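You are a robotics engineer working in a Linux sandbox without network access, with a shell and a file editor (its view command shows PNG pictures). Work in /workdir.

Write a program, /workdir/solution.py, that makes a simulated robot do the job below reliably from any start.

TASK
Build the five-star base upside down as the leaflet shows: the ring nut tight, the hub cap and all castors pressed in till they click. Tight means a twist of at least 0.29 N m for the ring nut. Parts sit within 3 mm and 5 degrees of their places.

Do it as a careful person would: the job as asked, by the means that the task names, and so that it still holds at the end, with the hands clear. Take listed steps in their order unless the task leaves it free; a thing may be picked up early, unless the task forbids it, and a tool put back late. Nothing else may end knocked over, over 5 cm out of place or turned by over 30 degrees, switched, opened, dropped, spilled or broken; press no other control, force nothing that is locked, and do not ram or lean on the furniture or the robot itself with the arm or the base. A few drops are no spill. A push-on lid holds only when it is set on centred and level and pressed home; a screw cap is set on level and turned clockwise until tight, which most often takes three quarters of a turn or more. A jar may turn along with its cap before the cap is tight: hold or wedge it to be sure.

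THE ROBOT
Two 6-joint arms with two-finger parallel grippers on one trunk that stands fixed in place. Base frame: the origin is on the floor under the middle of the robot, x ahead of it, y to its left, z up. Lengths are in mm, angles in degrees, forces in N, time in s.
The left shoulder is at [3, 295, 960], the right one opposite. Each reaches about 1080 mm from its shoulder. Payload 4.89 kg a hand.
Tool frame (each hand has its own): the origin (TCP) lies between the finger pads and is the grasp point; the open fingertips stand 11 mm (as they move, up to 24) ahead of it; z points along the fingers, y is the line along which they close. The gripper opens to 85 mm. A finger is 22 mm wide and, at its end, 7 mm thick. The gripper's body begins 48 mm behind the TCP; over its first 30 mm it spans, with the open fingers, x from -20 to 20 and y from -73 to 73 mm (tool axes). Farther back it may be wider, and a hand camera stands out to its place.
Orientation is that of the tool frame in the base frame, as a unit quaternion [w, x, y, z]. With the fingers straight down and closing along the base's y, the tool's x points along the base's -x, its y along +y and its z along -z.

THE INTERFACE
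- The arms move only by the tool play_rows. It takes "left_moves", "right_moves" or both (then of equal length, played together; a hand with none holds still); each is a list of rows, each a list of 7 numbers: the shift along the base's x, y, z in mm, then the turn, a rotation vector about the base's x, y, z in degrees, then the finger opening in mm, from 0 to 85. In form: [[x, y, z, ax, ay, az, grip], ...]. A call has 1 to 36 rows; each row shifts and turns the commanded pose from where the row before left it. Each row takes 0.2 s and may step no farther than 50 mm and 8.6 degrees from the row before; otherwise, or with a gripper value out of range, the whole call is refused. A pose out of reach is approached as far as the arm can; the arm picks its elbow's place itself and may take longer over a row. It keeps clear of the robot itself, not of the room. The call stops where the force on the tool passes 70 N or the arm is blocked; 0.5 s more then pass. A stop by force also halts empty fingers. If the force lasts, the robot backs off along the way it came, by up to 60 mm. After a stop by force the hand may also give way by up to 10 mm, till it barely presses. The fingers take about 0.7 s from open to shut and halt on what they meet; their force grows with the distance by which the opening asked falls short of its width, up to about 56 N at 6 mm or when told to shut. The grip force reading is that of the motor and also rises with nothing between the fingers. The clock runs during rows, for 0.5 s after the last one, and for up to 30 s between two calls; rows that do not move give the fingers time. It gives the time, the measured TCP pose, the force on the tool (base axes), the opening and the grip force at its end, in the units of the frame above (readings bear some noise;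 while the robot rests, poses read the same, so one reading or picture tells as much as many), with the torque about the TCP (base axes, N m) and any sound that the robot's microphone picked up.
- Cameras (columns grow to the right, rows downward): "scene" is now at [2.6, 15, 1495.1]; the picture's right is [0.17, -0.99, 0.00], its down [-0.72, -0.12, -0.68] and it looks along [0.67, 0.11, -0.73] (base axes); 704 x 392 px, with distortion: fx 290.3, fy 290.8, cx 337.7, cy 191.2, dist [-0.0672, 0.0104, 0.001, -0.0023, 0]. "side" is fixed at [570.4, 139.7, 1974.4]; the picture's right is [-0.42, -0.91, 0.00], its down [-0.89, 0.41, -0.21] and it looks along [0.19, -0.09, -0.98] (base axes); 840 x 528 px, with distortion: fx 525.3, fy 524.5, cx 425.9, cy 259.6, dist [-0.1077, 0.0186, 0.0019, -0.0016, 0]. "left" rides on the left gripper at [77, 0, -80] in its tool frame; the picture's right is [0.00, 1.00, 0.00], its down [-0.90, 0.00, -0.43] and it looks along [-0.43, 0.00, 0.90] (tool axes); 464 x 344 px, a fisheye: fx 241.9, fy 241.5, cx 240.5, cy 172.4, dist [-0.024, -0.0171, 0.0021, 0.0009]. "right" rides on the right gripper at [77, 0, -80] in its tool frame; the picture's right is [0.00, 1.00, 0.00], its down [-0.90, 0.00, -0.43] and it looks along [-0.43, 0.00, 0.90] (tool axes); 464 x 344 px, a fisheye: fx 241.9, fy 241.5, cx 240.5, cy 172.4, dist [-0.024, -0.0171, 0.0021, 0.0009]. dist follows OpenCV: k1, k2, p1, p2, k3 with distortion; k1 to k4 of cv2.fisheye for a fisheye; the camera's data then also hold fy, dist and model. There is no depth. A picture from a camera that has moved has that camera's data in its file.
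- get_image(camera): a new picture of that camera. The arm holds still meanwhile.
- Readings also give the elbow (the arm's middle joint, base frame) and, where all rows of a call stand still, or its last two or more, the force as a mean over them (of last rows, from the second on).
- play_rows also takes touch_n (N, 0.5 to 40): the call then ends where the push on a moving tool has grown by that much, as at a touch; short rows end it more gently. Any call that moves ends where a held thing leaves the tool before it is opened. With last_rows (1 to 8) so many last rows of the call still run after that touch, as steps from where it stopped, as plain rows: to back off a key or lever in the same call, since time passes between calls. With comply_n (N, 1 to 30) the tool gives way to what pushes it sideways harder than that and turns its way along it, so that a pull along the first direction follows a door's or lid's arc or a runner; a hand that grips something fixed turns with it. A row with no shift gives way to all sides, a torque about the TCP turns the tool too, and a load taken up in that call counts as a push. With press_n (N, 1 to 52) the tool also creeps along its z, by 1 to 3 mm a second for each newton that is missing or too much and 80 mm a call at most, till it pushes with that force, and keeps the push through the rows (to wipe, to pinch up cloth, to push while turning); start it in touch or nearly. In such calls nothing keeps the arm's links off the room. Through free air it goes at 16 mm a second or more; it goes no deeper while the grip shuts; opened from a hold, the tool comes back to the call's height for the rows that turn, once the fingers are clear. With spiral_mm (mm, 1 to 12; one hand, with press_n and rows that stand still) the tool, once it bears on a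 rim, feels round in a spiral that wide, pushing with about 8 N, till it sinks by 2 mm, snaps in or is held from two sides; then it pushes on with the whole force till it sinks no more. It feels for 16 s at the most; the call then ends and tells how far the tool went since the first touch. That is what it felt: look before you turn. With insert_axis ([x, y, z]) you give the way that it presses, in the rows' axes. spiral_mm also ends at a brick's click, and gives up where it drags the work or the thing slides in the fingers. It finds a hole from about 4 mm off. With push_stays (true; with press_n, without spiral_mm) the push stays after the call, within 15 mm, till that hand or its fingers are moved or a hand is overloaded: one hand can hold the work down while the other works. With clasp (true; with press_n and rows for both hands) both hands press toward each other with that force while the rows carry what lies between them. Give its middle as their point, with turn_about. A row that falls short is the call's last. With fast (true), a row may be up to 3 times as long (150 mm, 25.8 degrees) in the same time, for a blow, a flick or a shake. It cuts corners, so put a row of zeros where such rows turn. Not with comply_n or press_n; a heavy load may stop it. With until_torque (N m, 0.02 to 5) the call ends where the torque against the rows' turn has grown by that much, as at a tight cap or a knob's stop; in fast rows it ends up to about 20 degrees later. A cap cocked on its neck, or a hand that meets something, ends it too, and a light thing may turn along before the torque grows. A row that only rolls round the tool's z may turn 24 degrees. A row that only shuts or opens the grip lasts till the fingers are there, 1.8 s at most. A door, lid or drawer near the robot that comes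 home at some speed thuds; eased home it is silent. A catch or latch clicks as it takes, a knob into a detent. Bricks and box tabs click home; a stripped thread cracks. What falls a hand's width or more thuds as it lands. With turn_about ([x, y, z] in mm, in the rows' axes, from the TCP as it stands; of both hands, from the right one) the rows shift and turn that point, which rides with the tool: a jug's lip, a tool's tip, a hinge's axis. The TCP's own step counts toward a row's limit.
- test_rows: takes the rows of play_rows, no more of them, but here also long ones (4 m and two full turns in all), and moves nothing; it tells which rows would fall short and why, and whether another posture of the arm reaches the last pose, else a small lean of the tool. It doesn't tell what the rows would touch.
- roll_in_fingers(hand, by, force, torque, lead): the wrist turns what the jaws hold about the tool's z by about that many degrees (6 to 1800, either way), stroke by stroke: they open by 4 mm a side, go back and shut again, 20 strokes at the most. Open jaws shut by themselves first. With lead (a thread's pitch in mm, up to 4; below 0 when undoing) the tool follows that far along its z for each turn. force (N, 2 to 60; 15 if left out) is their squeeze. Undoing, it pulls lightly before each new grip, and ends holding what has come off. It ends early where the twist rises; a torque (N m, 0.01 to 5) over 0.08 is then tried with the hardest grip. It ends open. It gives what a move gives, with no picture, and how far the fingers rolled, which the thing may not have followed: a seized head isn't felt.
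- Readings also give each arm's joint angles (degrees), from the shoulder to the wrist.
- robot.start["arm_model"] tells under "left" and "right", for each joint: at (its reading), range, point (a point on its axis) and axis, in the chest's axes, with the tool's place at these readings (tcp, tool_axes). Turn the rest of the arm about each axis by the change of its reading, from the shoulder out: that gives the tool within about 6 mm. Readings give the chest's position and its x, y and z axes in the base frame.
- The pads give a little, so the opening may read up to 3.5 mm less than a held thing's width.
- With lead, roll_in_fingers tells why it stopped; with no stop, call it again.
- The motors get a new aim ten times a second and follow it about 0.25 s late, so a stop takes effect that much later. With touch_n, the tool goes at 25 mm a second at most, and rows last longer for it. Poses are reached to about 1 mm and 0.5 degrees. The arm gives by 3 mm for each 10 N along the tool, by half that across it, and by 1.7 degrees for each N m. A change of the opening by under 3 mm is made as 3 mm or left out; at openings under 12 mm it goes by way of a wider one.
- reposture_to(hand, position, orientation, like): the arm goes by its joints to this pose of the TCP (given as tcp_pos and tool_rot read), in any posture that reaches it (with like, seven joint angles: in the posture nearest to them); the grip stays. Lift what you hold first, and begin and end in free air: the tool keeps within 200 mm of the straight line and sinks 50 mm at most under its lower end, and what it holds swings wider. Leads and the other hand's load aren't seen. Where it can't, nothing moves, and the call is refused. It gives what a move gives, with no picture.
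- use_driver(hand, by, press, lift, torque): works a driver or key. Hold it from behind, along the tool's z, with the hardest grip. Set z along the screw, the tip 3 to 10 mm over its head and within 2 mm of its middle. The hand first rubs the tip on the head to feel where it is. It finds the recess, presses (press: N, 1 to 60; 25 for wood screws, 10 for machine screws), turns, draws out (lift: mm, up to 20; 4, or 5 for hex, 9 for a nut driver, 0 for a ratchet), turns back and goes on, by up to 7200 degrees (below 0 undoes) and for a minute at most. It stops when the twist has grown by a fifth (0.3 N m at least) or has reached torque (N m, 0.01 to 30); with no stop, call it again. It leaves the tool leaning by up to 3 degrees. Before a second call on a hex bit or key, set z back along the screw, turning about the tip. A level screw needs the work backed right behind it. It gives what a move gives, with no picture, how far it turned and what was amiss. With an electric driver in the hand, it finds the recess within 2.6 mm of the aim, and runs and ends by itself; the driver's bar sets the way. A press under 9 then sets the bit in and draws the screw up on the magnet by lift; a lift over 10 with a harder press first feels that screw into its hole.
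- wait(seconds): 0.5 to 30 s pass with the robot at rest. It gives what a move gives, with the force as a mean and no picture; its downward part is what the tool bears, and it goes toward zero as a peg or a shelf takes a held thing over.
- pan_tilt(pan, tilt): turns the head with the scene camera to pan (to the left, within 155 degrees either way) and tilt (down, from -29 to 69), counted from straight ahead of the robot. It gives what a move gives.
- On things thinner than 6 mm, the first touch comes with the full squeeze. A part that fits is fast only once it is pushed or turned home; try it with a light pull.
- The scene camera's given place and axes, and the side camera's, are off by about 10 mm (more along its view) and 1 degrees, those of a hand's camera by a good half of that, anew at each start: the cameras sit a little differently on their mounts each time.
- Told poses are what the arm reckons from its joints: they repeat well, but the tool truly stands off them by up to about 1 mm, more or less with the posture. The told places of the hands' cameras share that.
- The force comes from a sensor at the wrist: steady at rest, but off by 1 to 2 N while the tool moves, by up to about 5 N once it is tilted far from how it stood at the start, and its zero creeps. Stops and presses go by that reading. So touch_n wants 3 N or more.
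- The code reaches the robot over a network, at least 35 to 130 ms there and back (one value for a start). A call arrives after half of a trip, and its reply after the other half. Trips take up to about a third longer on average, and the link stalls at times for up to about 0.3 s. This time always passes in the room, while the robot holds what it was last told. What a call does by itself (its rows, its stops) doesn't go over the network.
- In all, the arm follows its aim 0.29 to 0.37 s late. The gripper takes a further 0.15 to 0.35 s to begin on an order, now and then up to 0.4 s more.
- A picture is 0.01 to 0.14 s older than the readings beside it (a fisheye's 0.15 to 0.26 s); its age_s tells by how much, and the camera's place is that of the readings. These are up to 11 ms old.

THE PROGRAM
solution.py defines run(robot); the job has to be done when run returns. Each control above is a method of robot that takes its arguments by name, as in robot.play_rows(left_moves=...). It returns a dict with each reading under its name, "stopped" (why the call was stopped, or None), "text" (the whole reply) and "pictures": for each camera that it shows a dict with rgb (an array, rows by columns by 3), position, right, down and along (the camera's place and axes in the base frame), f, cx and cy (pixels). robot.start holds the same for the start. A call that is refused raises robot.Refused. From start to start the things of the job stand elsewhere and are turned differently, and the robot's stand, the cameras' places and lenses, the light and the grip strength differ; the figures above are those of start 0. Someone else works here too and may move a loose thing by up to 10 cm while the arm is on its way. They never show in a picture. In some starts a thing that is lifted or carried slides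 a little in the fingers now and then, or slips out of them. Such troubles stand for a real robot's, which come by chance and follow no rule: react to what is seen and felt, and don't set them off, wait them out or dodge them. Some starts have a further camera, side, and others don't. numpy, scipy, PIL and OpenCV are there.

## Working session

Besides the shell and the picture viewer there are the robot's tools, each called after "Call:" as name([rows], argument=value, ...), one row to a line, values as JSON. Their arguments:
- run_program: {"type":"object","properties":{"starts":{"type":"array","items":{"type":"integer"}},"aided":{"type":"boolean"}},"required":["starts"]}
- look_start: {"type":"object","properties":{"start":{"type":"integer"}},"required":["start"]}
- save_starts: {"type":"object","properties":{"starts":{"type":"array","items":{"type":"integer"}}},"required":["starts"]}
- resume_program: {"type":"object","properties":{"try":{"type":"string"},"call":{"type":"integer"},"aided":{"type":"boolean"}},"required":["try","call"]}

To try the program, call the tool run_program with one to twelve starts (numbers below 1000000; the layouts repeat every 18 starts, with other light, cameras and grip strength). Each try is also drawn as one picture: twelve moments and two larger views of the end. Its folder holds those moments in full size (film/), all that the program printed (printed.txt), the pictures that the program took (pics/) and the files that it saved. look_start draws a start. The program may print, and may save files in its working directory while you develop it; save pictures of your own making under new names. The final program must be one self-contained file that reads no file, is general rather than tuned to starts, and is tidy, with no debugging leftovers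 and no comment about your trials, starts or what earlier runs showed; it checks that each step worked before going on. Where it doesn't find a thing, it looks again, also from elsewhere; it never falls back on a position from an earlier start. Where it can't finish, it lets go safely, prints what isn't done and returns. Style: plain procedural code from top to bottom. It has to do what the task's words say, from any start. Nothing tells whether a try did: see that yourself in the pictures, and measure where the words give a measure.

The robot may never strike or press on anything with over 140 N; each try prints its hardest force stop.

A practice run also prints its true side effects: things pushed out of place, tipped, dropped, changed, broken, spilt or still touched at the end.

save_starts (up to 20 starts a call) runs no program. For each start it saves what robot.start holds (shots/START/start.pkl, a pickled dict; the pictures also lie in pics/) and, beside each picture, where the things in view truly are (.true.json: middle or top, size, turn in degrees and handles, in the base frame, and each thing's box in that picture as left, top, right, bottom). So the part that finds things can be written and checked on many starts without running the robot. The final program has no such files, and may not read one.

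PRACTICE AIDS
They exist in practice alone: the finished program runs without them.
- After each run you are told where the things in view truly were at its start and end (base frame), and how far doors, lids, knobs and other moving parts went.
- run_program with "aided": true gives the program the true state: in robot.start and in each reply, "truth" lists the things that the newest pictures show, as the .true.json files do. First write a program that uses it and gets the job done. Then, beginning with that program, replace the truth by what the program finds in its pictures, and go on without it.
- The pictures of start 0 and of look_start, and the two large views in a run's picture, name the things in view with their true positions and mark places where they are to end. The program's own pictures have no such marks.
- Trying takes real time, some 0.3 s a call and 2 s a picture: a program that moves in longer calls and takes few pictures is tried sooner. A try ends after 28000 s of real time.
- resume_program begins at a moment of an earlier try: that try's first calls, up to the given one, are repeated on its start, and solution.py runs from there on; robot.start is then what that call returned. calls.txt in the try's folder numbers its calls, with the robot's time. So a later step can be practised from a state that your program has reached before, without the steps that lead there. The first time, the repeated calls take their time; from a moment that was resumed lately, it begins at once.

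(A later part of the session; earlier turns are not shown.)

View /workdir/runs/025_start83/film.png

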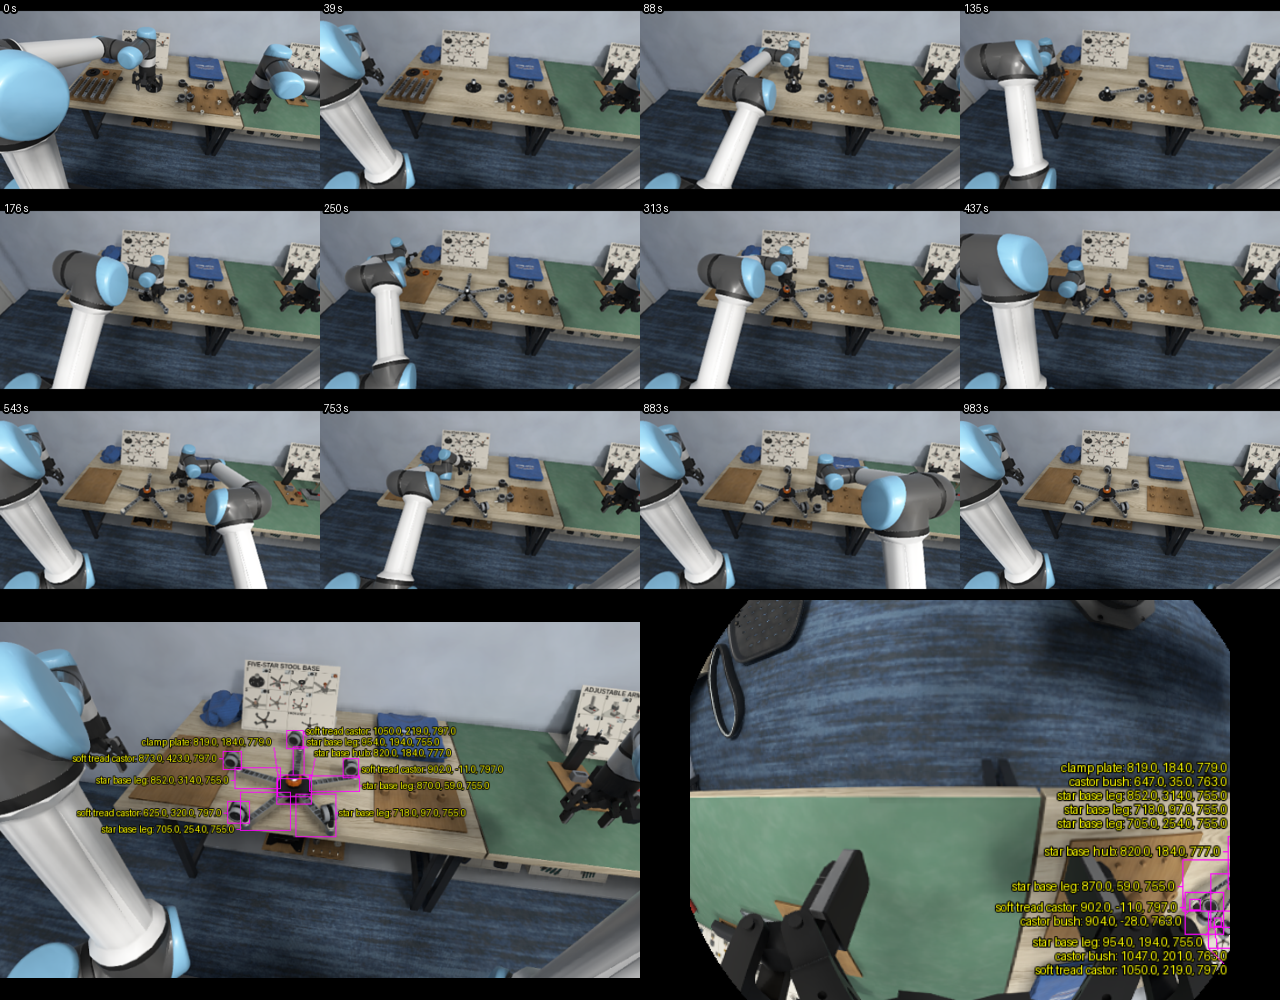

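```bash
cd /workdir; ls -lt tmp | head -20; ls dev; cat dev/off.py | head -80
```

```text
total 30480
-rw-r--r-- 1 agent agent 2493251 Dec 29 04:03 ends.png
-rw-r--r-- 1 agent agent   85861 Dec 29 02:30 final_v20.py
drwxr-xr-x 2 agent agent    4096 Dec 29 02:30 src_v19
-rw-r--r-- 1 agent agent 1223512 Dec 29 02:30 v.png
-rw-r--r-- 1 agent agent     525 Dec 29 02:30 x16.py
-rw-r--r-- 1 agent agent    2153 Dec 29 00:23 e6.py
-rw-r--r-- 1 agent agent    1951 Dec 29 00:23 b.txt
-rw-r--r-- 1 agent agent    1879 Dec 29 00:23 a.txt
-rw-r--r-- 1 agent agent     880 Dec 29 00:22 x15.py
drwxr-xr-x 2 agent agent    4096 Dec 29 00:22 src_v18
-rw-r--r-- 1 agent agent     731 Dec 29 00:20 x14.py
-rw-r--r-- 1 agent agent    1738 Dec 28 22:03 m8.txt
-rw-r--r-- 1 agent agent    1618 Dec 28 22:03 m10.txt
drwxr-xr-x 2 agent agent    4096 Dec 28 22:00 mock8
drwxr-xr-x 2 agent agent    4096 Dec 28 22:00 mock10
-rw-r--r-- 1 agent agent    1188 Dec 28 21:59 x13.py
-rw-r--r-- 1 agent agent    2458 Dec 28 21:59 e5.py
drwxr-xr-x 2 agent agent    4096 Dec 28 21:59 src_v17
-rw-r--r-- 1 agent agent     847 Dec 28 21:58 x12.py
base0.py
build.py
cam0.py
dims.py
drops.py
e1.py
e2.py
e3.py
e4.py
e5.py
e6.py
head.py
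last_experiment.py
lg.sh
mock.py
off.py
show.py
import os; os.environ["OMP_NUM_THREADS"]=os.environ["OPENBLAS_NUM_THREADS"]="1"
import glob,pickle,sys,time,cv2; cv2.setNumThreads(1)
for f in sorted(glob.glob('/workdir/src/[a-y]_*.py')): exec(compile(open(f).read(),f,'exec'))
sys.path.insert(0,'/workdir/dev')
from show import mont
from scipy.spatial.transform import Rotation as Rot
np.set_printoptions(suppress=True,linewidth=200,precision=2)
def qR(q): return Rot.from_quat([q[1],q[2],q[3],q[0]]).as_matrix()
def load(run):
    out=[]
    for name,h,r in pickle.load(open(glob.glob(f'/workdir/runs/{run}/shots.pkl')[0],'rb')):
        v=new_view(h,r['pictures'][h],frame(r[h+'_tcp_pos'],qR(r[h+'_tool_rot'])),r[h+'_gripper_width']); v.name=name; v.truth=r.get('truth',[]); out.append(v)
    return out
def overlay(v,items,others=(),zoom=3,crop=None,found=False,gam=0.75):
    im=cv2.resize((255*(v.rgb/255.)**gam).astype(np.uint8),None,fx=zoom,fy=zoom,interpolation=cv2.INTER_CUBIC)
    for it in items:
        l=outline(v,it,list(others) or items)
        if not len(l.points): continue
        for p,w in zip(project(v,apply(it.pose,l.points)),l.weight):
            cv2.circle(im,tuple(int(x) for x in np.round((p+0.5)*zoom-0.5)),1,(255,0,0) if w==1 else (0,255,0),-1)
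    if crop:
        c=(project(v,middle(items[0]))*zoom).astype(int); im=cv2.getRectSubPix(im,(crop,crop),(float(c[0]),float(c[1])))
    return im
def mountvec(h): return np.r_[MOUNT[h][:3,3],turn_vector(MOUNT[h][:3,:3])]
def say(it): return '%s %s z%s yaw %.1f'%(it.kind,middle(it).round(1),it.pose[:3,2].round(2),heading(it.pose[:3,0]))
def truehub(V): 
    t=[t for v in V for t in v.truth if 'hub' in t['name']][0]; return thing('hub',frame([*t['centre'][:2],740],turn(Z,t['yaw']+90)))
def usecal(s):
    c=pickle.load(open('/workdir/tmp/cal.pkl','rb'))[s]; MOUNT.update(c[0]); WOOD.update(c[1])

import json
def truths(s):
    T={}
    for f in glob.glob(f'/workdir/shots/{s}/pics/*.true.json'):
        d=json.load(open(f))
        for t in (d if isinstance(d,list) else d['things']): T[(t['name'],tuple(t['centre']))]=t
    return list(T.values())
def boxcentre(it):
    c=apply(it.pose,it.shape.corners); return (c.min(0)+c.max(0))/2

def views_of(run):
    out=[]
    with open(f'/workdir/runs/{run}/views.pkl','rb') as f:
        while True:
            try: r=pickle.load(f)
            except EOFError: break
            v=Record(**r); v.rgb=cv2.imdecode(r['rgb'],cv2.IMREAD_COLOR); v.gripper=thing('hand',r['gripper'][0],hand_shape(round(r['gripper'][1]))); out.append(v)
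    return out
def restore(v):
    MOUNT.update(v.mount); WOOD.update(v.wood); SCENE.boards=[thing(k,p) for k,p in v.boards]; SCENE.parts=[]
    for k,p,f,h in v.parts:
        it=thing(k,p); it.fitted=f; it.held=h; SCENE.parts.append(it)
def showv(run,idx,cols=3,zoom=1.3,over=True):
    V=views_of(run); ims=[]
    for i in idx:
        restore(V[i]); ims.append(overlay(V[i],SCENE.parts if over and WOOD else [],zoom=zoom))
    mont(ims,cols,labels=idx); return V

VERBOSE=False
def trace(*w):
    if VERBOSE: print(*w)
def survey_views(s):
    if s<12:
        V=load(f'007_start{s}'); usecal(s); return [v for v in V if v.name=='survey']
    V=views_of(f'010_start{s}'); restore(V[17]); SCENE.parts=[]; return V[:8]
def restore_area():
    left,right=[b.pose for b in SCENE.boards]; front=left[0,3]-225
    SCENE.area = np.array([(front, right[1, 3] - 230), (left[0, 3] + 240, left[1, 3] + 190)])
    rear, inner = left[:2, 3] + (218, -150)
    steps = [(rear - 45, inner - 300, 30), (rear, 1000, 70), (rear + 60, 1000, 300)]
    SCENE.backdrop = [thing("backdrop", frame(TOP * Z), solid(*[prism(box(x, 1340, -800, y), 0, height, BOARD) for x, y, height in steps]))]
```

```bash
cd /workdir; cat shots/0/pics/000_side.true.json | head -c 1500; echo; grep -n "" runs/025_start83/calls.txt | sed -n 1,5p; awk '{print}' runs/025_start83/calls.txt | sed -n 150,225p | tr '\n' ';'; cat dev/build.py
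```

```text
{"time_s": 0.0, "things": [{"name": "star base hub", "centre": [852.0, 80.0, 777.0], "size": [124.0, 124.0, 74.0], "yaw": -78.0, "tilt": 0, "foot_top_z": [740.0, 814.0], "box": [373, 224, 425, 274]}, {"name": "star base leg", "centre": [739.0, 659.0, 764.0], "size": [220.0, 32.0, 30.0], "yaw": 0.0, "tilt": 0, "foot_top_z": [749.0, 779.0], "box": [168, 349, 214, 441]}, {"name": "castor bush", "centre": [663.0, -198.0, 762.0], "size": [24.0, 24.0, 27.0], "yaw": 6.0, "tilt": 0, "foot_top_z": [749.0, 776.0], "box": [534, 262, 545, 273]}, {"name": "star base leg", "centre": [739.0, 597.0, 764.0], "size": [220.0, 32.0, 30.0], "yaw": 0.0, "tilt": 0, "foot_top_z": [749.0, 779.0], "box": [192, 338, 238, 429]}, {"name": "castor bush", "centre": [690.0, -310.0, 762.0], "size": [24.0, 24.0, 27.0], "yaw": -124.0, "tilt": 0, "foot_top_z": [749.0, 776.0], "box": [569, 234, 580, 244]}, {"name": "star base leg", "centre": [739.0, 535.0, 764.0], "size": [220.0, 32.0, 30.0], "yaw": 0.0, "tilt": 0, "foot_top_z": [749.0, 779.0], "box": [216, 326, 263, 418]}, {"name": "castor bush", "centre": [608.0, -295.0, 753.0], "size": [24.0, 24.0, 27.0], "yaw": 108.0, "tilt": 0, "foot_top_z": [740.0, 767.0], "box": [578, 268, 589, 278]}, {"name": "star base leg", "centre": [739.0, 473.0, 764.0], "size": [220.0, 32.0, 30.0], "yaw": 0.0, "tilt": 0, "foot_top_z": [749.0, 779.0], "box": [240, 315, 288, 407]}, {"name": "castor bush", "centre": [730.0, -465.0, 762.0], "size": [24.0, 24.0, 27.0], "yaw": 151.0, "til
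1:1 2.3 s play_rows
2:2 4.5 s play_rows
3:3 4.6 s get_image
4:4 6.5 s play_rows
5:5 6.5 s get_image
150 295.5 s play_rows;151 298.6 s play_rows;152 299.8 s play_rows;153 300.7 s play_rows;154 302.4 s play_rows;155 302.4 s get_image;156 304.5 s play_rows;157 304.6 s get_image;158 307.1 s play_rows;159 307.1 s get_image;160 310.8 s play_rows;161 312.6 s play_rows;162 314.5 s play_rows;163 322.3 s play_rows;164 324.0 s play_rows;165 324.9 s play_rows;166 330.7 s play_rows;167 332.6 s play_rows;168 334.6 s play_rows;169 342.4 s play_rows;170 344.3 s play_rows;171 345.1 s play_rows;172 351.2 s play_rows;173 353.1 s play_rows;174 355.1 s play_rows;175 363.0 s play_rows;176 364.8 s play_rows;177 365.7 s play_rows;178 371.5 s play_rows;179 373.4 s play_rows;180 375.4 s play_rows;181 380.3 s play_rows;182 381.4 s play_rows;183 382.6 s play_rows;184 383.6 s play_rows;185 384.9 s play_rows;186 385.9 s play_rows;187 387.2 s play_rows;188 389.2 s play_rows;189 390.1 s play_rows;190 392.2 s play_rows;191 392.3 s get_image;192 395.3 s play_rows;193 395.4 s get_image;194 397.7 s play_rows;195 397.7 s get_image;196 399.9 s play_rows;197 401.3 s play_rows;198 403.1 s play_rows;199 407.0 s play_rows;200 407.1 s get_image;201 409.6 s play_rows;202 411.8 s play_rows;203 413.5 s play_rows;204 415.6 s play_rows;205 416.4 s play_rows;206 418.1 s play_rows;207 418.2 s get_image;208 422.0 s play_rows;209 422.0 s get_image;210 424.4 s play_rows;211 424.4 s get_image;212 427.2 s play_rows;213 428.9 s play_rows;214 430.1 s play_rows;215 434.8 s play_rows;216 434.8 s get_image;217 437.1 s play_rows;218 439.9 s play_rows;219 441.2 s play_rows;220 442.0 s play_rows;221 444.3 s play_rows;222 444.4 s get_image;223 448.0 s play_rows;224 450.7 s play_rows;225 450.8 s get_image;import glob,sys,re
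final='final' in sys.argv
out=[]
for f in sorted(glob.glob('/workdir/src/*.py')):
    if final and 'z_debug' in f: continue
    s=open(f).read()
    if final: s=''.join(l for l in s.splitlines(True) if not l.rstrip().endswith('#DBG'))
    for a in sys.argv:
        if a.startswith('inject'): s=s.replace('INJECT = 0','INJECT = '+a[6:])
    out.append(s.strip('\n'))
open(sys.argv[-1] if sys.argv[-1].endswith('.py') and len(sys.argv)>1 else '/workdir/solution.py','w').write('\n\n\n'.join(out)+'\n')
```

```bash
cd /workdir; for r in runs/024_*; do echo == $r; awk '/until_=0.18/ && /torque grew/ {p=1} p{print} p&&/ base /{exit}' $r/log.txt | cut -c1-150; done | head -170
```

```text
== runs/024_start67
 377.7    . l 36 press_=8 until_=0.18 [764.3 165.8 809.9] lean 0 roll -11 F [0.6 0.3 0.7] Mz -0.27 w 56.0 the torque grew by the amount asked; the 
 378.7    . l 2 press_=20 [764.3 165.8 809.9] lean 0 roll -11 F [-4.5  0.8 17.6] Mz 0.55 w 56.0  
 379.9    . l 3 press_=20 [764.3 165.8 809.8] lean 0 roll -11 F [-4.6  0.9 18.4] Mz 0.37 w 56.0  
 381.0    . l 2 press_=20 [764.3 165.8 809.8] lean 0 roll -12 F [-4.8  1.2 20.7] Mz 0.59 w 56.0  
 382.2    . l 3 press_=20 [764.3 165.8 809.8] lean 0 roll -12 F [-4.5  0.8 20.9] Mz 0.51 w 56.0  
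 383.2    . l 2 press_=20 [764.4 165.7 809.7] lean 0 roll -13 F [-5.3  2.  20.4] Mz 0.72 w 56.0  
 384.5    . l 3 press_=20 [764.5 165.7 809.7] lean 0 roll -14 F [-5.2  1.5 20.5] Mz 0.72 w 56.0  
 386.7    . l 1 [764.5 165.7 809.7] lean 0 roll -14 F [ 0.4 -0.3  0.6] Mz 0.01 w 70.7  
 387.6    . l 1 [764.4 165.6 824.8] lean 0 roll -15 F [ 0.5 -0.6  0. ] Mz 0.0 w 70.7  
 387.6 stroke stopped in row 21 (left hand): the torque grew by the amount asked; the commanded pose is now the measured one 0.7
 389.7    . l 7 [712.  165.2 967.7] lean 0 roll 10 F [ 0.3 -0.9 -0.5] Mz -0.01 w 85.1  
 389.7    view 50 left
 389.7 base 0.84 11 moved [-0.1 -0.1 -0. ] [ 0.  -0.  -0.1]
== runs/024_start68
 492.6    . l 36 press_=8 until_=0.18 [801.  281.6 810.4] lean 0 roll -12 F [-0.2  1.3  1.3] Mz -0.38 w 54.4 the torque grew by the amount asked; the 
 493.8    . l 2 press_=20 [801.  281.6 810.3] lean 1 roll -12 F [-4.4  0.3 17.9] Mz 0.26 w 54.4  
 495.1    . l 3 press_=20 [801.  281.6 810.2] lean 1 roll -13 F [-6.3  0.8 20.2] Mz 0.0 w 54.4  
 496.2    . l 2 press_=20 [801.1 281.6 810.2] lean 1 roll -13 F [-5.2  0.5 20.4] Mz 0.57 w 54.4  
 497.6    . l 3 press_=20 [801.2 281.6 810.1] lean 1 roll -14 F [-5.6  1.  19.6] Mz 0.15 w 54.4  
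 498.7    . l 2 press_=20 [801.3 281.6 810.1] lean 1 roll -15 F [-6.   0.7 20.6] Mz 0.67 w 54.4  
 500.0    . l 3 press_=20 [801.4 281.6 810. ] lean 0 roll -15 F [-5.1  0.  19.1] Mz 0.6 w 54.4  
 502.2    . l 1 [801.4 281.6 810.1] lean 0 roll -15 F [ 0.2 -0.3  0.3] Mz 0.01 w 70.0  
 503.1    . l 1 [801.4 281.4 825.4] lean 0 roll -16 F [ 0.4  0.  -0.1] Mz -0.01 w 70.0  
 503.1 stroke stopped in row 21 (left hand): the torque grew by the amount asked; the commanded pose is now the measured one 0.59
 505.3    . l 7 [747.9 281.8 967.7] lean 0 roll 0 F [ 0.9 -0.1  0. ] Mz -0.02 w 85.2  
 505.3    view 64 left
 505.3 base 0.87 11 moved [ 0.5 -0.3  0. ] [ 0.  -0.  -0.1]
== runs/024_start69
 405.2    . l 36 press_=8 until_=0.18 [728.7 150.3 811. ] lean 0 roll -11 F [0.  1.2 1.1] Mz -0.39 w 56.0 the torque grew by the amount asked; the 
 406.4    . l 2 press_=20 [728.7 150.3 811. ] lean 0 roll -11 F [-5.4  2.3 19. ] Mz 0.56 w 56.0  
 407.9    . l 3 press_=20 [728.7 150.3 810.9] lean 0 roll -11 F [-5.1  1.9 18.6] Mz 0.56 w 56.0  
 409.9    . l 1 [728.7 150.3 810.9] lean 0 roll -11 F [-0.6  0.3 -0.1] Mz 0.04 w 70.5  
 410.9    . l 1 [728.8 150.3 826.4] lean 0 roll -11 F [ 0.   0.7 -0.1] Mz 0.0 w 70.5  
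 410.9 stroke stopped in row 21 (left hand): the torque grew by the amount asked; the commanded pose is now the measured one 0.53
 413.1    . l 7 [676.5 150.3 967.5] lean 0 roll 12 F [ 0.2 -0.2 -1.4] Mz 0.03 w 85.3  
 413.1    view 50 left
 413.1 base 0.8 11 moved [ 0.3  0.1 -0. ] [ 0. -0. -0.]
== runs/024_start70
 384.8    . l 36 press_=8 until_=0.18 [775.2 185.6 809.9] lean 1 roll -11 F [0.3 2.7 1.3] Mz -0.65 w 54.5 the torque grew by the amount asked; the 
 385.9    . l 2 press_=20 [775.2 185.6 809.8] lean 1 roll -11 F [-4.9  0.8 17.2] Mz 0.26 w 54.5  
 387.2    . l 3 press_=20 [775.2 185.6 809.8] lean 1 roll -11 F [-5.6  1.7 21.5] Mz 0.16 w 54.5  
 388.2    . l 2 press_=20 [775.2 185.6 809.7] lean 1 roll -11 F [-5.8  0.7 18.4] Mz 0.88 w 54.5  
 389.5    . l 3 press_=20 [775.2 185.6 809.7] lean 1 roll -11 F [-5.8  1.6 20.7] Mz 0.79 w 54.5  
 391.2    . l 1 [775.9 186.  809.4] lean 1 roll -12 F [0.1 0.  0.3] Mz 0.01 w 70.3  
 392.0    . l 1 [775.2 186.  825.2] lean 1 roll -13 F [ 0.  -0.3 -0.2] Mz 0.0 w 70.3  
 392.0 stroke stopped in row 22 (left hand): the torque grew by the amount asked; the commanded pose is now the measured one 0.77
 394.1    . l 7 [722.7 185.5 967.9] lean 0 roll 9 F [ 0.2 -0.5 -0.4] Mz 0.0 w 85.1  
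 394.1    view 50 left
 394.1 base 0.87 11 moved [-0.1 -0.  -0. ] [ 0.  -0.  -0.1]
== runs/024_start71
 399.6    . l 36 press_=8 until_=0.18 [800.9 210.8 809.9] lean 1 roll -10 F [0.1 1.7 0.7] Mz -0.46 w 54.3 the torque grew by the amount asked; the 
 400.7    . l 2 press_=20 [800.9 210.8 809.9] lean 1 roll -10 F [-7.8  0.9 18.8] Mz 0.49 w 54.3  
 402.1    . l 3 press_=20 [801.  210.8 809.8] lean 1 roll -10 F [-8.2  0.8 18.6] Mz 0.61 w 54.3  
 404.2    . l 1 [801.1 210.8 809.8] lean 1 roll -10 F [ 0.1 -0.1  0.2] Mz 0.01 w 70.4  
 405.2    . l 1 [800.8 210.7 825.3] lean 1 roll -11 F [ 0.1 -0.5 -0.7] Mz 0.0 w 70.4  
 405.2 stroke stopped in row 21 (left hand): the torque grew by the amount asked; the commanded pose is now the measured one 0.62
 407.4    . l 7 [748.9 211.5 967.2] lean 0 roll 6 F [ 0.6 -0.2 -0.2] Mz -0.02 w 85.1  
 407.4    view 50 left
 407.4 base 0.86 11 moved [-0.1 -0.1 -0. ] [ 0. -0.  0.]
== runs/024_start72
 387.6    . l 36 press_=8 until_=0.18 [765.1 116.  810.8] lean 0 roll -11 F [1.2 0.8 1.1] Mz -0.37 w 55.6 the torque grew by the amount asked; the 
 388.7    . l 2 press_=20 [765.1 116.  810.8] lean 0 roll -11 F [-3.6  2.9 18.6] Mz 0.42 w 55.6  
 390.0    . l 3 press_=20 [765.1 116.  810.7] lean 0 roll -11 F [-5.1  2.5 20.6] Mz 0.3 w 55.6  
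 391.1    . l 2 press_=20 [765.2 116.  810.7] lean 0 roll -12 F [-4.5  2.4 19.5] Mz 0.6 w 55.6  
 392.3    . l 3 press_=20 [765.2 116.  810.6] lean 0 roll -12 F [-4.6  2.7 18.8] Mz 0.32 w 55.6  
 393.4    . l 2 press_=20 [765.2 116.  810.6] lean 0 roll -13 F [-5.7  2.2 19.8] Mz 0.72 w 55.6  
 394.7    . l 3 press_=20 [765.3 115.9 810.6] lean 0 roll -13 F [-4.7  2.1 20.4] Mz 0.64 w 55.6  
 397.1    . l 1 [765.3 115.9 810.6] lean 0 roll -13 F [ 1.1  0.2 -0.1] Mz 0.02 w 70.4  
 397.9    . l 1 [765.1 115.9 825.4] lean 0 roll -14 F [ 1.2  0.1 -0.1] Mz 0.01 w 70.4  
 397.9 stroke stopped in row 21 (left hand): the torque grew by the amount asked; the commanded pose is now the measured one 0.61
 400.1    . l 7 [712.4 115.8 967.7] lean 0 roll 14 F [ 1.1  0.4 -0.3] Mz 0.02 w 85.2  
 400.1    view 50 left
 400.1 base 0.84 11 moved [-0.  -0.1 -0. ] [ 0.  -0.  -0.1]
== runs/024_start73
 403.4    . l 36 press_=8 until_=0.18 [728.  200.  810.2] lean 0 roll -11 F [-0.2 -0.9  0.3] Mz -0.42 w 55.4 the torque grew by the amount asked; the 
 404.5    . l 2 press_=20 [728.  200.  810.2] lean 0 roll -10 F [-4.5  1.1 20.7] Mz 0.54 w 55.4  
 405.9    . l 3 press_=20 [728.  200.  810.1] lean 0 roll -11 F [-4.9  0.7 19.7] Mz 0.22 w 55.4  
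 407.0    . l 2 press_=20 [728.  200.  810.1] lean 0 roll -12 F [-4.6  0.4 17.9] Mz 0.61 w 55.4  
 408.4    . l 3 press_=20 [728. 200. 810.] lean 0 roll -12 F [-5.   0.9 20. ] Mz 0.37 w 55.4  
 409.5    . l 2 press_=20 [728.1 200.  810. ] lean 0 roll -13 F [-5.   1.3 20.4] Mz 0.77 w 55.4  
 410.9    . l 3 press_=20 [728.1 200.  810. ] lean 0 roll -13 F [-5.3  1.8 21.8] Mz 0.58 w 55.4  
 413.5    . l 1 [728.1 199.9 809.9] lean 0 roll -13 F [ 0.3  0.2 -0.3] Mz 0.0 w 70.3  
 414.4    . l 1 [728.1 199.9 825.2] lean 0 roll -14 F [-0.4  0.1 -0.4] Mz 0.0 w 70.3  
 414.4 stroke stopped in row 21 (left hand): the torque grew by the amount asked; the commanded pose is now the measured one 0.56
 416.7    . l 7 [675.6 200.7 967.7] lean 0 roll 8 F [ 0.6  0.  -1.3] Mz 0.0 w 85.1  
 416.7    view 50 left
 416.7 base 0.84 11 moved [ 0.3 -0.1 -0. ] [ 0.  -0.  -0.1]
== runs/024_start74
 461.3    . l 36 press_=8 until_=0.18 [775.2 186.5 810.3] lean 0 roll -8 F [1.1 0.8 0.2] Mz -0.24 w 55.6 the torque grew by the amount asked; the 
 462.4    . l 2 press_=20 [775.2 186.5 810.2] lean 0 roll -8 F [-5.6  1.4 20.3] Mz 0.31 w 55.6  
 463.8    . l 3 press_=20 [775.2 186.4 810.1] lean 0 roll -8 F [-6.4  0.8 20.3] Mz 0.14 w 55.6  
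 464.9    . l 2 press_=20 [775.2 186.4 810.1] lean 0 roll -10 F [-6.4  1.2 20.4] Mz 0.28 w 55.6  
 466.2    . l 3 press_=20 [775.3 186.4 810.1] lean 0 roll -10 F [-6.   1.2 19.8] Mz 0.3 w 55.6  
 467.4    . l 2 press_=20 [775.4 186.4 810. ] lean 0 roll -11 F [-6.5  0.9 20.2] Mz 0.52 w 55.6  
 468.7    . l 3 press_=20 [775.4 186.4 810. ] lean 0 roll -11 F [-5.9  1.1 19.6] Mz 0.51 w 55.6  
 470.9    . l 1 [775.5 186.4 810. ] lean 0 roll -11 F [ 0.  -0.3  0.3] Mz -0.03 w 70.4  
 471.8    . l 1 [775.3 186.3 825. ] lean 0 roll -12 F [ 0.  -0.3 -0.3] Mz -0.03 w 70.4  
 471.8 stroke stopped in row 20 (left hand): the torque grew by the amount asked; the commanded pose is now the measured one 0.54
 474.0    . l 7 [722.8 186.6 967.9] lean 0 roll 8 F [ 0.1  0.  -0.2] Mz -0.03 w 85.3  
 474.0    view 62 left
 474.0 base 0.86 11 moved [-0.1  0.1 -0. ] [-0.  -0.  -0.1]
== runs/024_start76
 406.2    . l 36 press_=8 until_=0.18 [801.4 302.4 810.3] lean 0 roll -9 F [-0.1 -0.3  1.1] Mz -0.27 w 54.3 the torque grew by the amount asked; the 
 407.3    . l 2 press_=20 [801.4 302.5 810.2] lean 0 roll -9 F [-5.6  0.3 18.2] Mz 0.34 w 54.3  
 408.7    . l 3 press_=20 [801.4 302.4 810.2] lean 0 roll -9 F [-7.   0.4 19.9] Mz 0.32 w 54.3  
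 409.8    . l 2 press_=20 [801.4 302.5 810.2] lean 0 roll -10 F [-5.5 -0.7 18.6] Mz 0.54 w 54.3  
 411.1    . l 3 press_=20 [801.4 302.5 810.2] lean 0 roll -10 F [-6.3  0.5 20.5] Mz 0.48 w 54.3  
 412.3    . l 2 press_=20 [801.5 302.4 810.1] lean 0 roll -11 F [-6.6  0.3 19.7] Mz 0.65 w 54.3  
 413.6    . l 3 press_=20 [801.6 302.4 810.1] lean 0 roll -12 F [-5.9 -0.3 19.6] Mz 0.49 w 54.3  
 414.8    . l 2 press_=25 [801.6 302.5 810. ] lean 0 roll -12 F [-7.1  0.4 24.7] Mz 0.54 w 54.3  
 416.1    . l 3 press_=25 [801.6 302.5 810. ] lean 0 roll -13 F [-7.2  0.1 23.1] Mz 0.8 w 54.3  
 418.7    . l 1 [801.6 302.4 810. ] lean 0 roll -13 F [0.  0.2 0.4] Mz 0.01 w 70.5  
 419.6    . l 1 [801.4 302.6 822.3] lean 0 roll -14 F [-0.3  0.3 -0.7] Mz -0.01 w 70.5  
 419.6 stroke stopped in row 20 (left hand): the torque grew by the amount asked; the commanded pose is now the measured one 0.79
 421.9    . l 7 [748.9 302.8 967.3] lean 1 roll -1 F [ 0.3  0.3 -0.7] Mz -0.02 w 85.3  
 421.9    view 50 left
 421.9 base 0.86 11 moved [ 0.1 -0.1 -0. ] [-0.   0.  -0.2]
== runs/024_start78
 388.6    . l 36 press_=8 until_=0.18 [764.6 195.2 810.7] lean 0 roll -13 F [0.2 0.8 1.2] Mz -0.39 w 55.5 the torque grew by the amount asked; the 
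 389.7    . l 2 press_=20 [764.6 195.2 810.7] lean 0 roll -13 F [-5.6  1.4 19.1] Mz 0.36 w 55.5  
 390.9    . l 3 press_=20 [764.7 195.2 810.7] lean 0 roll -13 F [-5.5  2.  20.6] Mz 0.45 w 55.5  
 392.0    . l 2 press_=20 [764.7 195.2 810.6] lean 0 roll -14 F [-6.2  1.4 20.6] Mz 0.59 w 55.5  
 393.3    . l 3 press_=20 [764.7 195.2 810.6] lean 0 roll -14 F [-6.6  2.  21. ] Mz 0.52 w 55.5  
 394.4    . l 2 press_=20 [764.8 195.2 810.6] lean 0 roll -15 F [-6.4  0.9 20. ] Mz 0.68 w 55.5  
 395.7    . l 3 press_=20 [764.8 195.2 810.5] lean 0 roll -15 F [-5.8  1.5 20.3] Mz 0.65 w 55.5  
 397.8    . l 1 [764.8 195.2 810.6] lean 0 roll -15 F [-0.3 -0.1 -0.4] Mz -0.01 w 70.4  
 398.7    . l 1 [764.9 195.1 826.1] lean 0 roll -16 F [-0.6  0.2 -0.6] Mz -0.03 w 70.4  
 398.7 stroke stopped in row 21 (left hand): the torque grew by the amount asked; the commanded pose is now the measured one 0.63
 400.9    . l 7 [712.1 195.2 967.4] lean 0 roll 8 F [-0.1  0.7 -0.7] Mz -0.02 w 85.2  
 400.9    view 50 left
 400.9 base 0.88 11 moved [-0.  -0.1  0. ] [ 0.   0.  -0.1]
== runs/024_start79
 410.8    . l 36 press_=8 until_=0.18 [773.8 266.2 810.2] lean 0 roll -10 F [1.  0.9 0.7] Mz -0.2 w 55.0 the torque grew by the amount asked; the 
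 411.9    . l 2 press_=20 [773.8 266.2 810.2] lean 0 roll -10 F [-4.3  1.6 19.4] Mz 0.29 w 55.0  
 413.2    . l 3 press_=20 [773.8 266.2 810.1] lean 0 roll -10 F [-4.1  1.5 19.6] Mz 0.32 w 55.0  
 414.3    . l 2 press_=20 [773.9 266.2 810.1] lean 0 roll -11 F [-5.5  1.7 21. ] Mz 0.49 w 55.0  
 415.6    . l 3 press_=20 [774.  266.2 810. ] lean 0 roll -11 F [-6.1  1.6 21.6] Mz 0.28 w 55.0  
 416.7    . l 2 press_=20 [774.  266.2 810. ] lean 0 roll -12 F [-4.4  1.7 19.9] Mz 0.61 w 55.0  
 418.0    . l 3 press_=20 [774.  266.2 810. ] lean 0 roll -12 F [-4.2  0.9 19.8] Mz 0.59 w 55.0  
 420.3    . l 1 [774.  266.2 809.9] lean 0 roll -12 F [0.7 1.  0.5] Mz 0.01 w 70.1  
 421.2    . l 1 [774.6 266.2 825.7] lean 0 roll -13 F [ 0.5  0.7 -0.3] Mz -0.02 w 70.1  
 421.2 stroke stopped in row 21 (left hand): the torque grew by the amount asked; the commanded pose is now the measured one 0.58
 423.4    . l 7 [721.5 266.  966.8] lean 0 roll 2 F [ 1.3  1.2 -0.1] Mz 0.01 w 84.8  
 423.4    view 50 left
 423.4 base 0.84 11 moved [ 0.3  0.1 -0. ] [-0. -0. -0.]
== runs/024_start84
 461.4    . l 36 press_=8 until_=0.18 [800.  291.4 809.7] lean 0 roll -10 F [ 0.9 -0.6  0.7] Mz -0.39 w 55.6 the torque grew by the amount asked; the 
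 462.5    . l 2 press_=20 [800.  291.4 809.6] lean 0 roll -10 F [-6.1  0.3 21.7] Mz 0.42 w 55.6  
 463.8    . l 3 press_=20 [800.  291.4 809.6] lean 0 roll -10 F [-6.2  0.4 20.2] Mz 0.39 w 55.6  
 465.1    . l 2 press_=20 [800.3 291.4 809.3] lean 0 roll -11 F [-6.  -0.4 19.4] Mz 0.44 w 55.6  
 466.4    . l 3 press_=20 [800.4 291.4 809.3] lean 0 roll -11 F [-6.  -0.2 19.7] Mz 0.42 w 55.6  
 467.5    . l 2 press_=20 [800.6 291.5 809. ] lean 0 roll -13 F [-2.7  0.2 19.1] Mz 0.49 w 55.6  
 468.9    . l 3 press_=20 [800.7 291.5 808.9] lean 0 roll -13 F [-5.3  0.4 19.6] Mz 0.42 w 55.6  
 470.0    . l 2 press_=25 [800.9 291.4 808.4] lean 0 roll -15 F [-3.6  0.1 24.5] Mz 0.31 w 55.2  
 471.3    . l 3 press_=25 [800.9 291.4 808.3] lean 0 roll -15 F [-3.4 -1.9 25.3] Mz 0.27 w 55.2  
 472.4    . l 2 press_=30 [800.8 291.  807.2] lean 0 roll -17 F [-3.4 -2.  27. ] Mz 0.04 w 55.2  
 473.8    . l 3 press_=30 [800.9 291.  806.9] lean 0 roll -17 F [-4.7 -1.4 30.3] Mz -0.15 w 54.8  
 474.9    . l 2 press_=35 [801.4 291.2 805.2] lean 0 roll -18 F [-5.1 -2.1 32.4] Mz -0.12 w 54.8  
 476.2    . l 3 press_=35 [801.5 290.8 803.3] lean 0 roll -19 F [-4.3 -1.9 31.9] Mz -0.4 w 54.4  
 477.4    . l 2 press_=40 [801.8 291.  802.8] lean 1 roll -20 F [-6.1 -2.1 38.5] Mz 0.13 w 54.4  
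 478.7    . l 3 press_=40 [801.8 291.  802.6] lean 0 roll -20 F [-4.  -1.5 39.1] Mz 0.06 w 54.4  
 481.3    . l 1 [801.9 291.  802.6] lean 1 roll -20 F [ 0.8 -1.2  0.6] Mz 0.0 w 70.0  
 482.2    . l 1 [799.3 291.4 807.3] lean 0 roll -20 F [ 0.1 -0.2 -0.3] Mz 0.0 w 70.0  
 482.2 stroke stopped in row 21 (left hand): the torque grew by the amount asked; the commanded pose is now the measured one 0.42
 484.6    . l 8 [748.1 292.2 967.1] lean 0 roll -1 F [ 0.2 -1.1 -0.1] Mz 0.0 w 84.8  
 484.6    view 62 left
 484.6 base 0.83 11 moved [ 0.3 -0.1 -0. ] [-0.   0.  -0.1]
```

```bash
cd /workdir; cat src/c_finding.py
```

```text
# ----------------------------------------------------------------------------------- finding

TOP = 740                                       # the height of the table
SCENE = Record(parts=[], boards=[], backdrop=[], area=None, surveyed=False, tight=False)
COUNTS = {"hub": 1, "plate": 1, "leg": 5, "castor": 5, "nut": 1, "bush": 5, "cap": 1}
ROUND = ("plate", "nut", "cap", "bush")
# How each part may rest: its turn from upright, and the yaws in which it is looked for.
UPRIGHT = (0 * X, [0])
RESTS = {"hub": [(0 * X, range(0, 72, 6))], "plate": [UPRIGHT], "nut": [UPRIGHT],
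         "leg": [(0 * X, range(0, 360, 5)), (90 * X, []), (-90 * X, []), (180 * X, [])],
         "castor": [(lean, range(0, 360, step)) for lean, step in
                    ((90 * X, 45), (-90 * X, 45), (110 * Y, 30), (-70 * Y, 30), (0 * X, 20))],
         "bush": [UPRIGHT, (78.6 * X, range(0, 360, 20)), (180 * X, [0])],
         "cap": [UPRIGHT, (50.7 * X, range(0, 360, 30)), (180 * X, [0])]}
FLAT = (3, 3, 0.05, 0.05, 0.05, 3)              # the slack of a thing that can only slide
# Bare metal is dark or white as the light falls, so there the outline has to count.
STRESS = {"leg": (1, 0.3, 0, 1), "bush": (0.8, 0.6, 1, 1)}


def ground(spots, margin=0):
    """The height of the table or, farther than the margin from its edges, of a board."""
    inside = [abs(apply(inverse(board.pose), spots)) + margin < board.shape.corners.max(0)
              for board in SCENE.boards]
    return TOP + 9 * np.any([within[..., 0] & within[..., 1] for within in inside], axis=0)


def resting(kind, rotation, spot):
    """A part, so turned, with its middle over the spot and its lowest point on what is there."""
    item = thing(kind, frame(rotation=rotation))
    shift = spot - middle(item)
    shift[2] = ground(spot) - corners(item)[:, 2].min()
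    return thing(kind, shifted(item.pose, shift))


def at_rest(item):
    """The part in the nearest pose in which it can rest on level ground."""
    rotation, up = item.pose[:3, :3], item.pose[2, :3]
    spin = turn(Z, (heading(up) - 90) * (item.kind in ROUND))
    rest = max((spin @ turn(lean, -1) @ Z for lean, _ in RESTS[item.kind]), key=up.dot)
    return resting(item.kind, swing(rotation @ rest, Z) @ rotation, middle(item))


def lattice(centre, half, pitch):
    """A level grid of points that reaches half (along x, along y) to each side of the centre."""
    rows, columns = (pitch * np.arange(-n, n + 1) for n in np.broadcast_to(half, 2) // pitch)
    return centre + rows[:, None, None] * X + columns[:, None] * Y


def area_round(spot, half):
    """The least and most x and y of a patch of the table."""
    return np.clip(spot[:2] + [[-half], [half]], *SCENE.area)


def visible(view, points, hiding=()):
    """1 for points that lie in the picture with neither the hand nor a hiding block in line."""
    free = np.ones(view.rgb.shape[:2], np.float32)
    for block in [*blocks([view.gripper]), *hiding]:
        hull = cv2.convexHull(np.round(project(view, block) * 4).astype(np.int32))
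        cv2.fillConvexPoly(free, hull, 0, shift=2)
    pixels = project(view, points)
    return sample(cv2.erode(free, np.ones((5, 5))), pixels) * in_picture(view, pixels)


def clarity(view, item):
    """How well a view shows a thing: 1 for all of it from 300 mm straight above."""
    sight = camera(view)[:3, 3] - middle(item)
    shown = visible(view, apply(item.pose, item.shape.samples[None, ::5, 0])).mean()
    return 300 * shown ** 2 * sight[2] / length(sight) ** 2


def best_views(views, item, count):
    return sorted(views, key=lambda view: clarity(view, item), reverse=True)[:count]


def mosaic(views, points, layer, hiding=()):
    """A map's values on a grid of points, each from the view most nearly above it, and which
    points were seen at all."""
    values, best = None, np.zeros(points.shape[:2])
    for view in views:
        steep = unit(camera(view)[:3, 3] - points)[..., 2] * visible(view, points, hiding)
        seen = sample(getattr(maps(view), layer), project(view, points))
        values = 0 * seen if values is None else values
        better = steep > np.maximum(best, 0.45)
        values[better], best[better] = seen[better], steep[better]
    return values, np.float32(best > 0)


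def extent(kind):
    """Half the size of the patch in which a part and its surround are compared with a view."""
    return 1.05 * SHAPES[kind].radius + 14


def agreement(item, eye, centre, pitch, paints, seen):
    """For each shift of a part over a map: its paints' overlap with the map's, and their sum."""
    rays = unit(lattice(centre, extent(item.kind), pitch) - eye)
    paint = cast([item], eye, rays.reshape(-1, 3))[1].reshape(rays.shape[:2])
    stress = np.float32(STRESS.get(item.kind, (1, 0.8, 0.3, 1)))
    expected, paints = np.float32(LOOKS[paint, 3:]) * stress, paints * stress
    rim = np.ones((2 * int(6 / pitch) + 1,) * 2)
    window = cv2.dilate(np.float32(paint != TABLE), rim) * (paint != MIRROR)
    weights = cv2.merge([window, np.sum(expected ** 2, -1)])
    total = cv2.matchTemplate(cv2.merge([np.sum(paints ** 2, -1), 0.8 * seen + 0.2]), weights,
                              cv2.TM_CCORR)
    return np.array([2 * cv2.matchTemplate(paints, expected, cv2.TM_CCORR), total])


def guesses(kind, views, others, area, rise=0):
    """Poses within the area, best first, that suit the paints as seen from above: at rest on the
    ground, or so far above it."""
    pitch, found = np.clip(SHAPES[kind].radius // 10, 3, 5), []
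    for lean, yaws in filter(itemgetter(1), RESTS[kind]):
        height = np.ptp((SHAPES[kind].corners @ turn(lean, -1))[:, 2])
        level = np.r_[area.mean(0), TOP + rise + (20 if kind == "hub" else height + 3)]
        points = lattice(level, np.ptp(area, axis=0) / 2 + extent(kind), pitch)
        layer = mosaic(views, points, "paints", blocks(others, TOP + rise + 3))
        for rotation in (turn(Z, yaw) @ turn(lean, 1) for yaw in yaws):
            item = resting(kind, rotation, level)
            score = np.divide(*agreement(item, level + 2000 * Z, level, pitch, *layer))
            for peak in np.argwhere((score == cv2.dilate(score, np.ones((7, 7)))) & (score > 0.25)):
                spot = np.r_[level[:2] + pitch * (peak - np.array(score.shape) // 2), TOP]
                found.append(Record(score=score[tuple(peak)], rotation=rotation, spot=spot))
    return sorted(found, key=lambda guess: -guess.score)


def perched(item):
    """Poses in which a part lies on other things, with one side or all of it."""
    level, poses = at_rest(item), []
    along = turn(Z, heading(level.pose[:3, 0]))
    for rise, axis in product((6, 15, 30), (0 * X, X, Y, -X, -Y)):
        tilt = turn(along @ axis, np.degrees(np.arctan2(rise, item.shape.radius)))
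        poses.append(shifted(turned(level.pose, tilt, middle(level)), rise * Z))
    return poses


def castor_poses(pose):
    """Batches of poses in which a castor's wheels look much the same and its stem doesn't."""
    axle, centre = pose[:3, 1], pose[:3, 3]
    level = turned(pose, swing(axle, unit(axle * (Z if abs(axle[2]) > 0.5 else X + Y))), centre)
    for start in [pose] + [turned(level, turn(axis, 14), centre) for axis in (X, Y, -X, -Y)]:
        yield [[start @ frame(rotation=turn(Z, side) @ turn(Y, spin)) for spin in range(0, 360, 15)]
               for side in (0, 180)]


def support(item, views, others, share):
    """How much speaks for a pose with that share of matching edges: more edges count more."""
    return (3 * share - 1) * sum(outline(view, item, others).weight.sum() for view in views)


def right_way_round(leg, views, others):
    """The leg on that face and with that end ahead for which the views show most of its edges."""
    rivals = [thing("leg", leg.pose @ turned(np.eye(4), turn(Z, end) @ turn(X, roll),
                                             leg.shape.middle))
              for end, roll in product((0, 180), (0, 90, 180, 270))]
    return max(rivals, key=lambda rival: support(
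        rival, views, others, fit([rival], views, others, (4, 4, 3, 3, 3, 3), reaches=(5, 3, 2))))


def recognise(rivals, views, others, reach):
    """Of rival poses of one part, each within reach of its place, fits the best; gives it with
    its merit, which is 1 where all its edges and paints are seen as they should be."""
    kind, spot = rivals[0].kind, middle(rivals[0])
    views, pitch = best_views(views, rivals[0], 3), np.clip(SHAPES[kind].radius / 30, 1, 3)
    wide = lattice(spot, extent(kind) + reach, pitch)
    hiding = [block for block in blocks(others, corners(rivals[0])[:, 2].min() + 3)
              if length((block.mean(0) - spot)[:2]) > 8]
    layers = [(camera(view)[:3, 3], mosaic([view], wide, "paints", hiding)) for view in views[:2]]

    def slide(pose):
        if kind == "castor" and abs(pose[2, 1]) < 0.5 and pose[2, 3] > ground(spot) + 42:
            pose = frame(pose[:3, 3], turn(Z, heading(pose[:3, 1]) - 90))   # upright in a post
        item = thing(kind, pose)
        centre = np.r_[middle(item)[:2], spot[2]]
        score = np.divide(*sum(agreement(item, eye, centre, pitch, *seen) for eye, seen in layers))
        peak = np.unravel_index(np.argmax(score), score.shape)
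        shift = spot - centre + np.r_[pitch * (peak - np.array(score.shape) // 2), 0]
        return score[peak], thing(kind, shifted(pose, shift))

    def settle(poses, lean):
        fitted, tried = [], []
        for _, item in sorted(map(slide, poses), key=first, reverse=True):
            if len(tried) < 2 and all(length(corners(item) - c).max() > 8 for c in tried):
                tried.append(corners(item))
                tilt = min(lean, 2) if item.pose[2, 2] > 0.999 else lean
                edges = fit([item], views, others, (5, 5, 4, tilt, tilt, 8), reaches=(7, 4, 3, 2))
                buried = np.max(ground(corners(item), 8) - corners(item)[:, 2])
                fitted.append((edges * slide(item.pose)[0] * ramp(buried, 20, 4), item))
        return max(fitted, key=first)

    lean = 8 if kind == "castor" else 3 if kind in ("bush", "cap") else 1
    best = settle([rival.pose for rival in rivals], lean)
    if kind in ("bush", "cap") or (kind == "castor" and best[0] < 0.55):
        for rest, yaws in RESTS[kind]:
            poses = [resting(kind, turn(Z, yaw) @ turn(rest, 1), spot).pose for yaw in yaws]
            best = max(best, settle(poses, lean), key=first)
    if best[0] < 0.15:
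        return best
    if kind == "castor":
        for batches in castor_poses(best[1].pose):
            best = max(best, *(settle(poses, 8) for poses in batches), key=first)
            if best[0] > 0.5:
                break
        return best
    if best[0] < 0.55:
        merit, item = settle(perched(best[1]), 5)
        best = (merit, item) if merit > 1.15 * best[0] else best
    if kind == "leg" and (best[0] < 0.55 or best[1].pose[2, 2] < 0.99):
        best = settle([right_way_round(best[1], views, others).pose], 3)
    level_off(best[1], views, others)
    return best


def level_off(item, views, others):
    """Sets a part exactly as it rests on level ground, if the views agree as well with that."""
    level = at_rest(item)
    if length(corners(level) - corners(item)).max() < 6:
        score = fit([level], views, others, FLAT, reaches=(4, 2.5, 2))
        if score > 0.92 * fit([item], views, others, [1] * 6, reaches=(2,)):
            item.pose = level.pose


def search(kind, views, others, count, area, rise=0):
    """Looks through the views for up to count parts of a kind, besides the things known."""
    left, found = guesses(kind, views, others, area, rise), []
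    for _ in range(count + 6):
        if not left or sum(merit > 0.5 for merit, _ in found) == count:
            break
        spot, known = left[0].spot, others + [item for _, item in found]
        rivals = [thing(kind, shifted(resting(kind, guess.rotation, spot).pose, rise * Z))
                  for guess in left if length(guess.spot - spot) < 20][:16]
        merit, item = recognise(rivals, views, known, 24)
        left = [guess for guess in left if length(guess.spot - spot) > 24]
        trace("   search", rise, round(merit, 2), say(item))  #DBG
        if merit > (0.4 if rise else 0.3) and not any(clash(item, other) for other in known):
            found.append((merit, item))
            item.merit = merit  #DBG
            footprint = cv2.convexHull(np.float32(corners(item)[:, :2]))
            left = [g for g in left if cv2.pointPolygonTest(footprint, g.spot[:2], True) < -8]
    return [item for _, item in sorted(found, key=first, reverse=True)[:count]]


def clash(item, other):
    """Whether a good part of one thing lies within the other, so that they can't both be there."""
    points = apply(inverse(other.pose) @ item.pose, 0.7 * skin(item) + 0.3 * item.shape.middle)
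    outside = np.maximum.reduceat(points @ other.shape.normals.T - other.shape.offsets,
                                  other.shape.firsts, axis=1)
    return np.mean(outside.min(1) < 0) > 0.3


def find_furniture(views):
    """Finds the table's front edge and the two boards with what stands on them."""
    points = lattice(np.array([780, 140, TOP + 9.0]), (370, 800), 2)
    warmth = mosaic(views, points, "warmth")[0]
    brown = np.uint8((warmth > 0.22) & (warmth < 0.7))
    for operation, size in ((cv2.MORPH_OPEN, 5), (cv2.MORPH_CLOSE, 25)):
        brown = cv2.morphologyEx(brown, operation, np.ones((size, size)))
    lines = cv2.findContours(brown, cv2.RETR_EXTERNAL, cv2.CHAIN_APPROX_SIMPLE)[0]
    if len(lines) < 2:
        raise RuntimeError("the boards aren't in sight")
    poses = []
    for line in sorted(lines, key=cv2.contourArea)[-2:]:
        centre, _, yaw = cv2.minAreaRect(np.float32(points[line[:, 0, 1], line[:, 0, 0], :2]))
        poses.append(frame([*centre, TOP], turn(Z, wrapped(yaw, 90))))
    right, left = sorted(poses, key=lambda pose: pose[1, 3])
    SCENE.boards = [thing("leg board", left), thing("castor board", right)]
    warmth, seen = mosaic(views, points - 9 * Z, "warmth")
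    wood = ((warmth > -0.15) & (seen > 0))[:, 250:550].mean(1)
    front = points[np.argmax(wood > 0.5), 0, 0]
    SCENE.area = np.array([(front, right[1, 3] - 230), (left[0, 3] + 240, left[1, 3] + 190)])
    # What lies behind the boards is not part of the job.
    rear, inner = left[:2, 3] + (218, -150)
    steps = [(rear - 45, inner - 300, 30), (rear, 1000, 70), (rear + 60, 1000, 300)]
    SCENE.backdrop = [thing("backdrop", frame(TOP * Z), solid(
        *[prism(box(x, 1340, -800, y), 0, height, BOARD) for x, y, height in steps]))]
```

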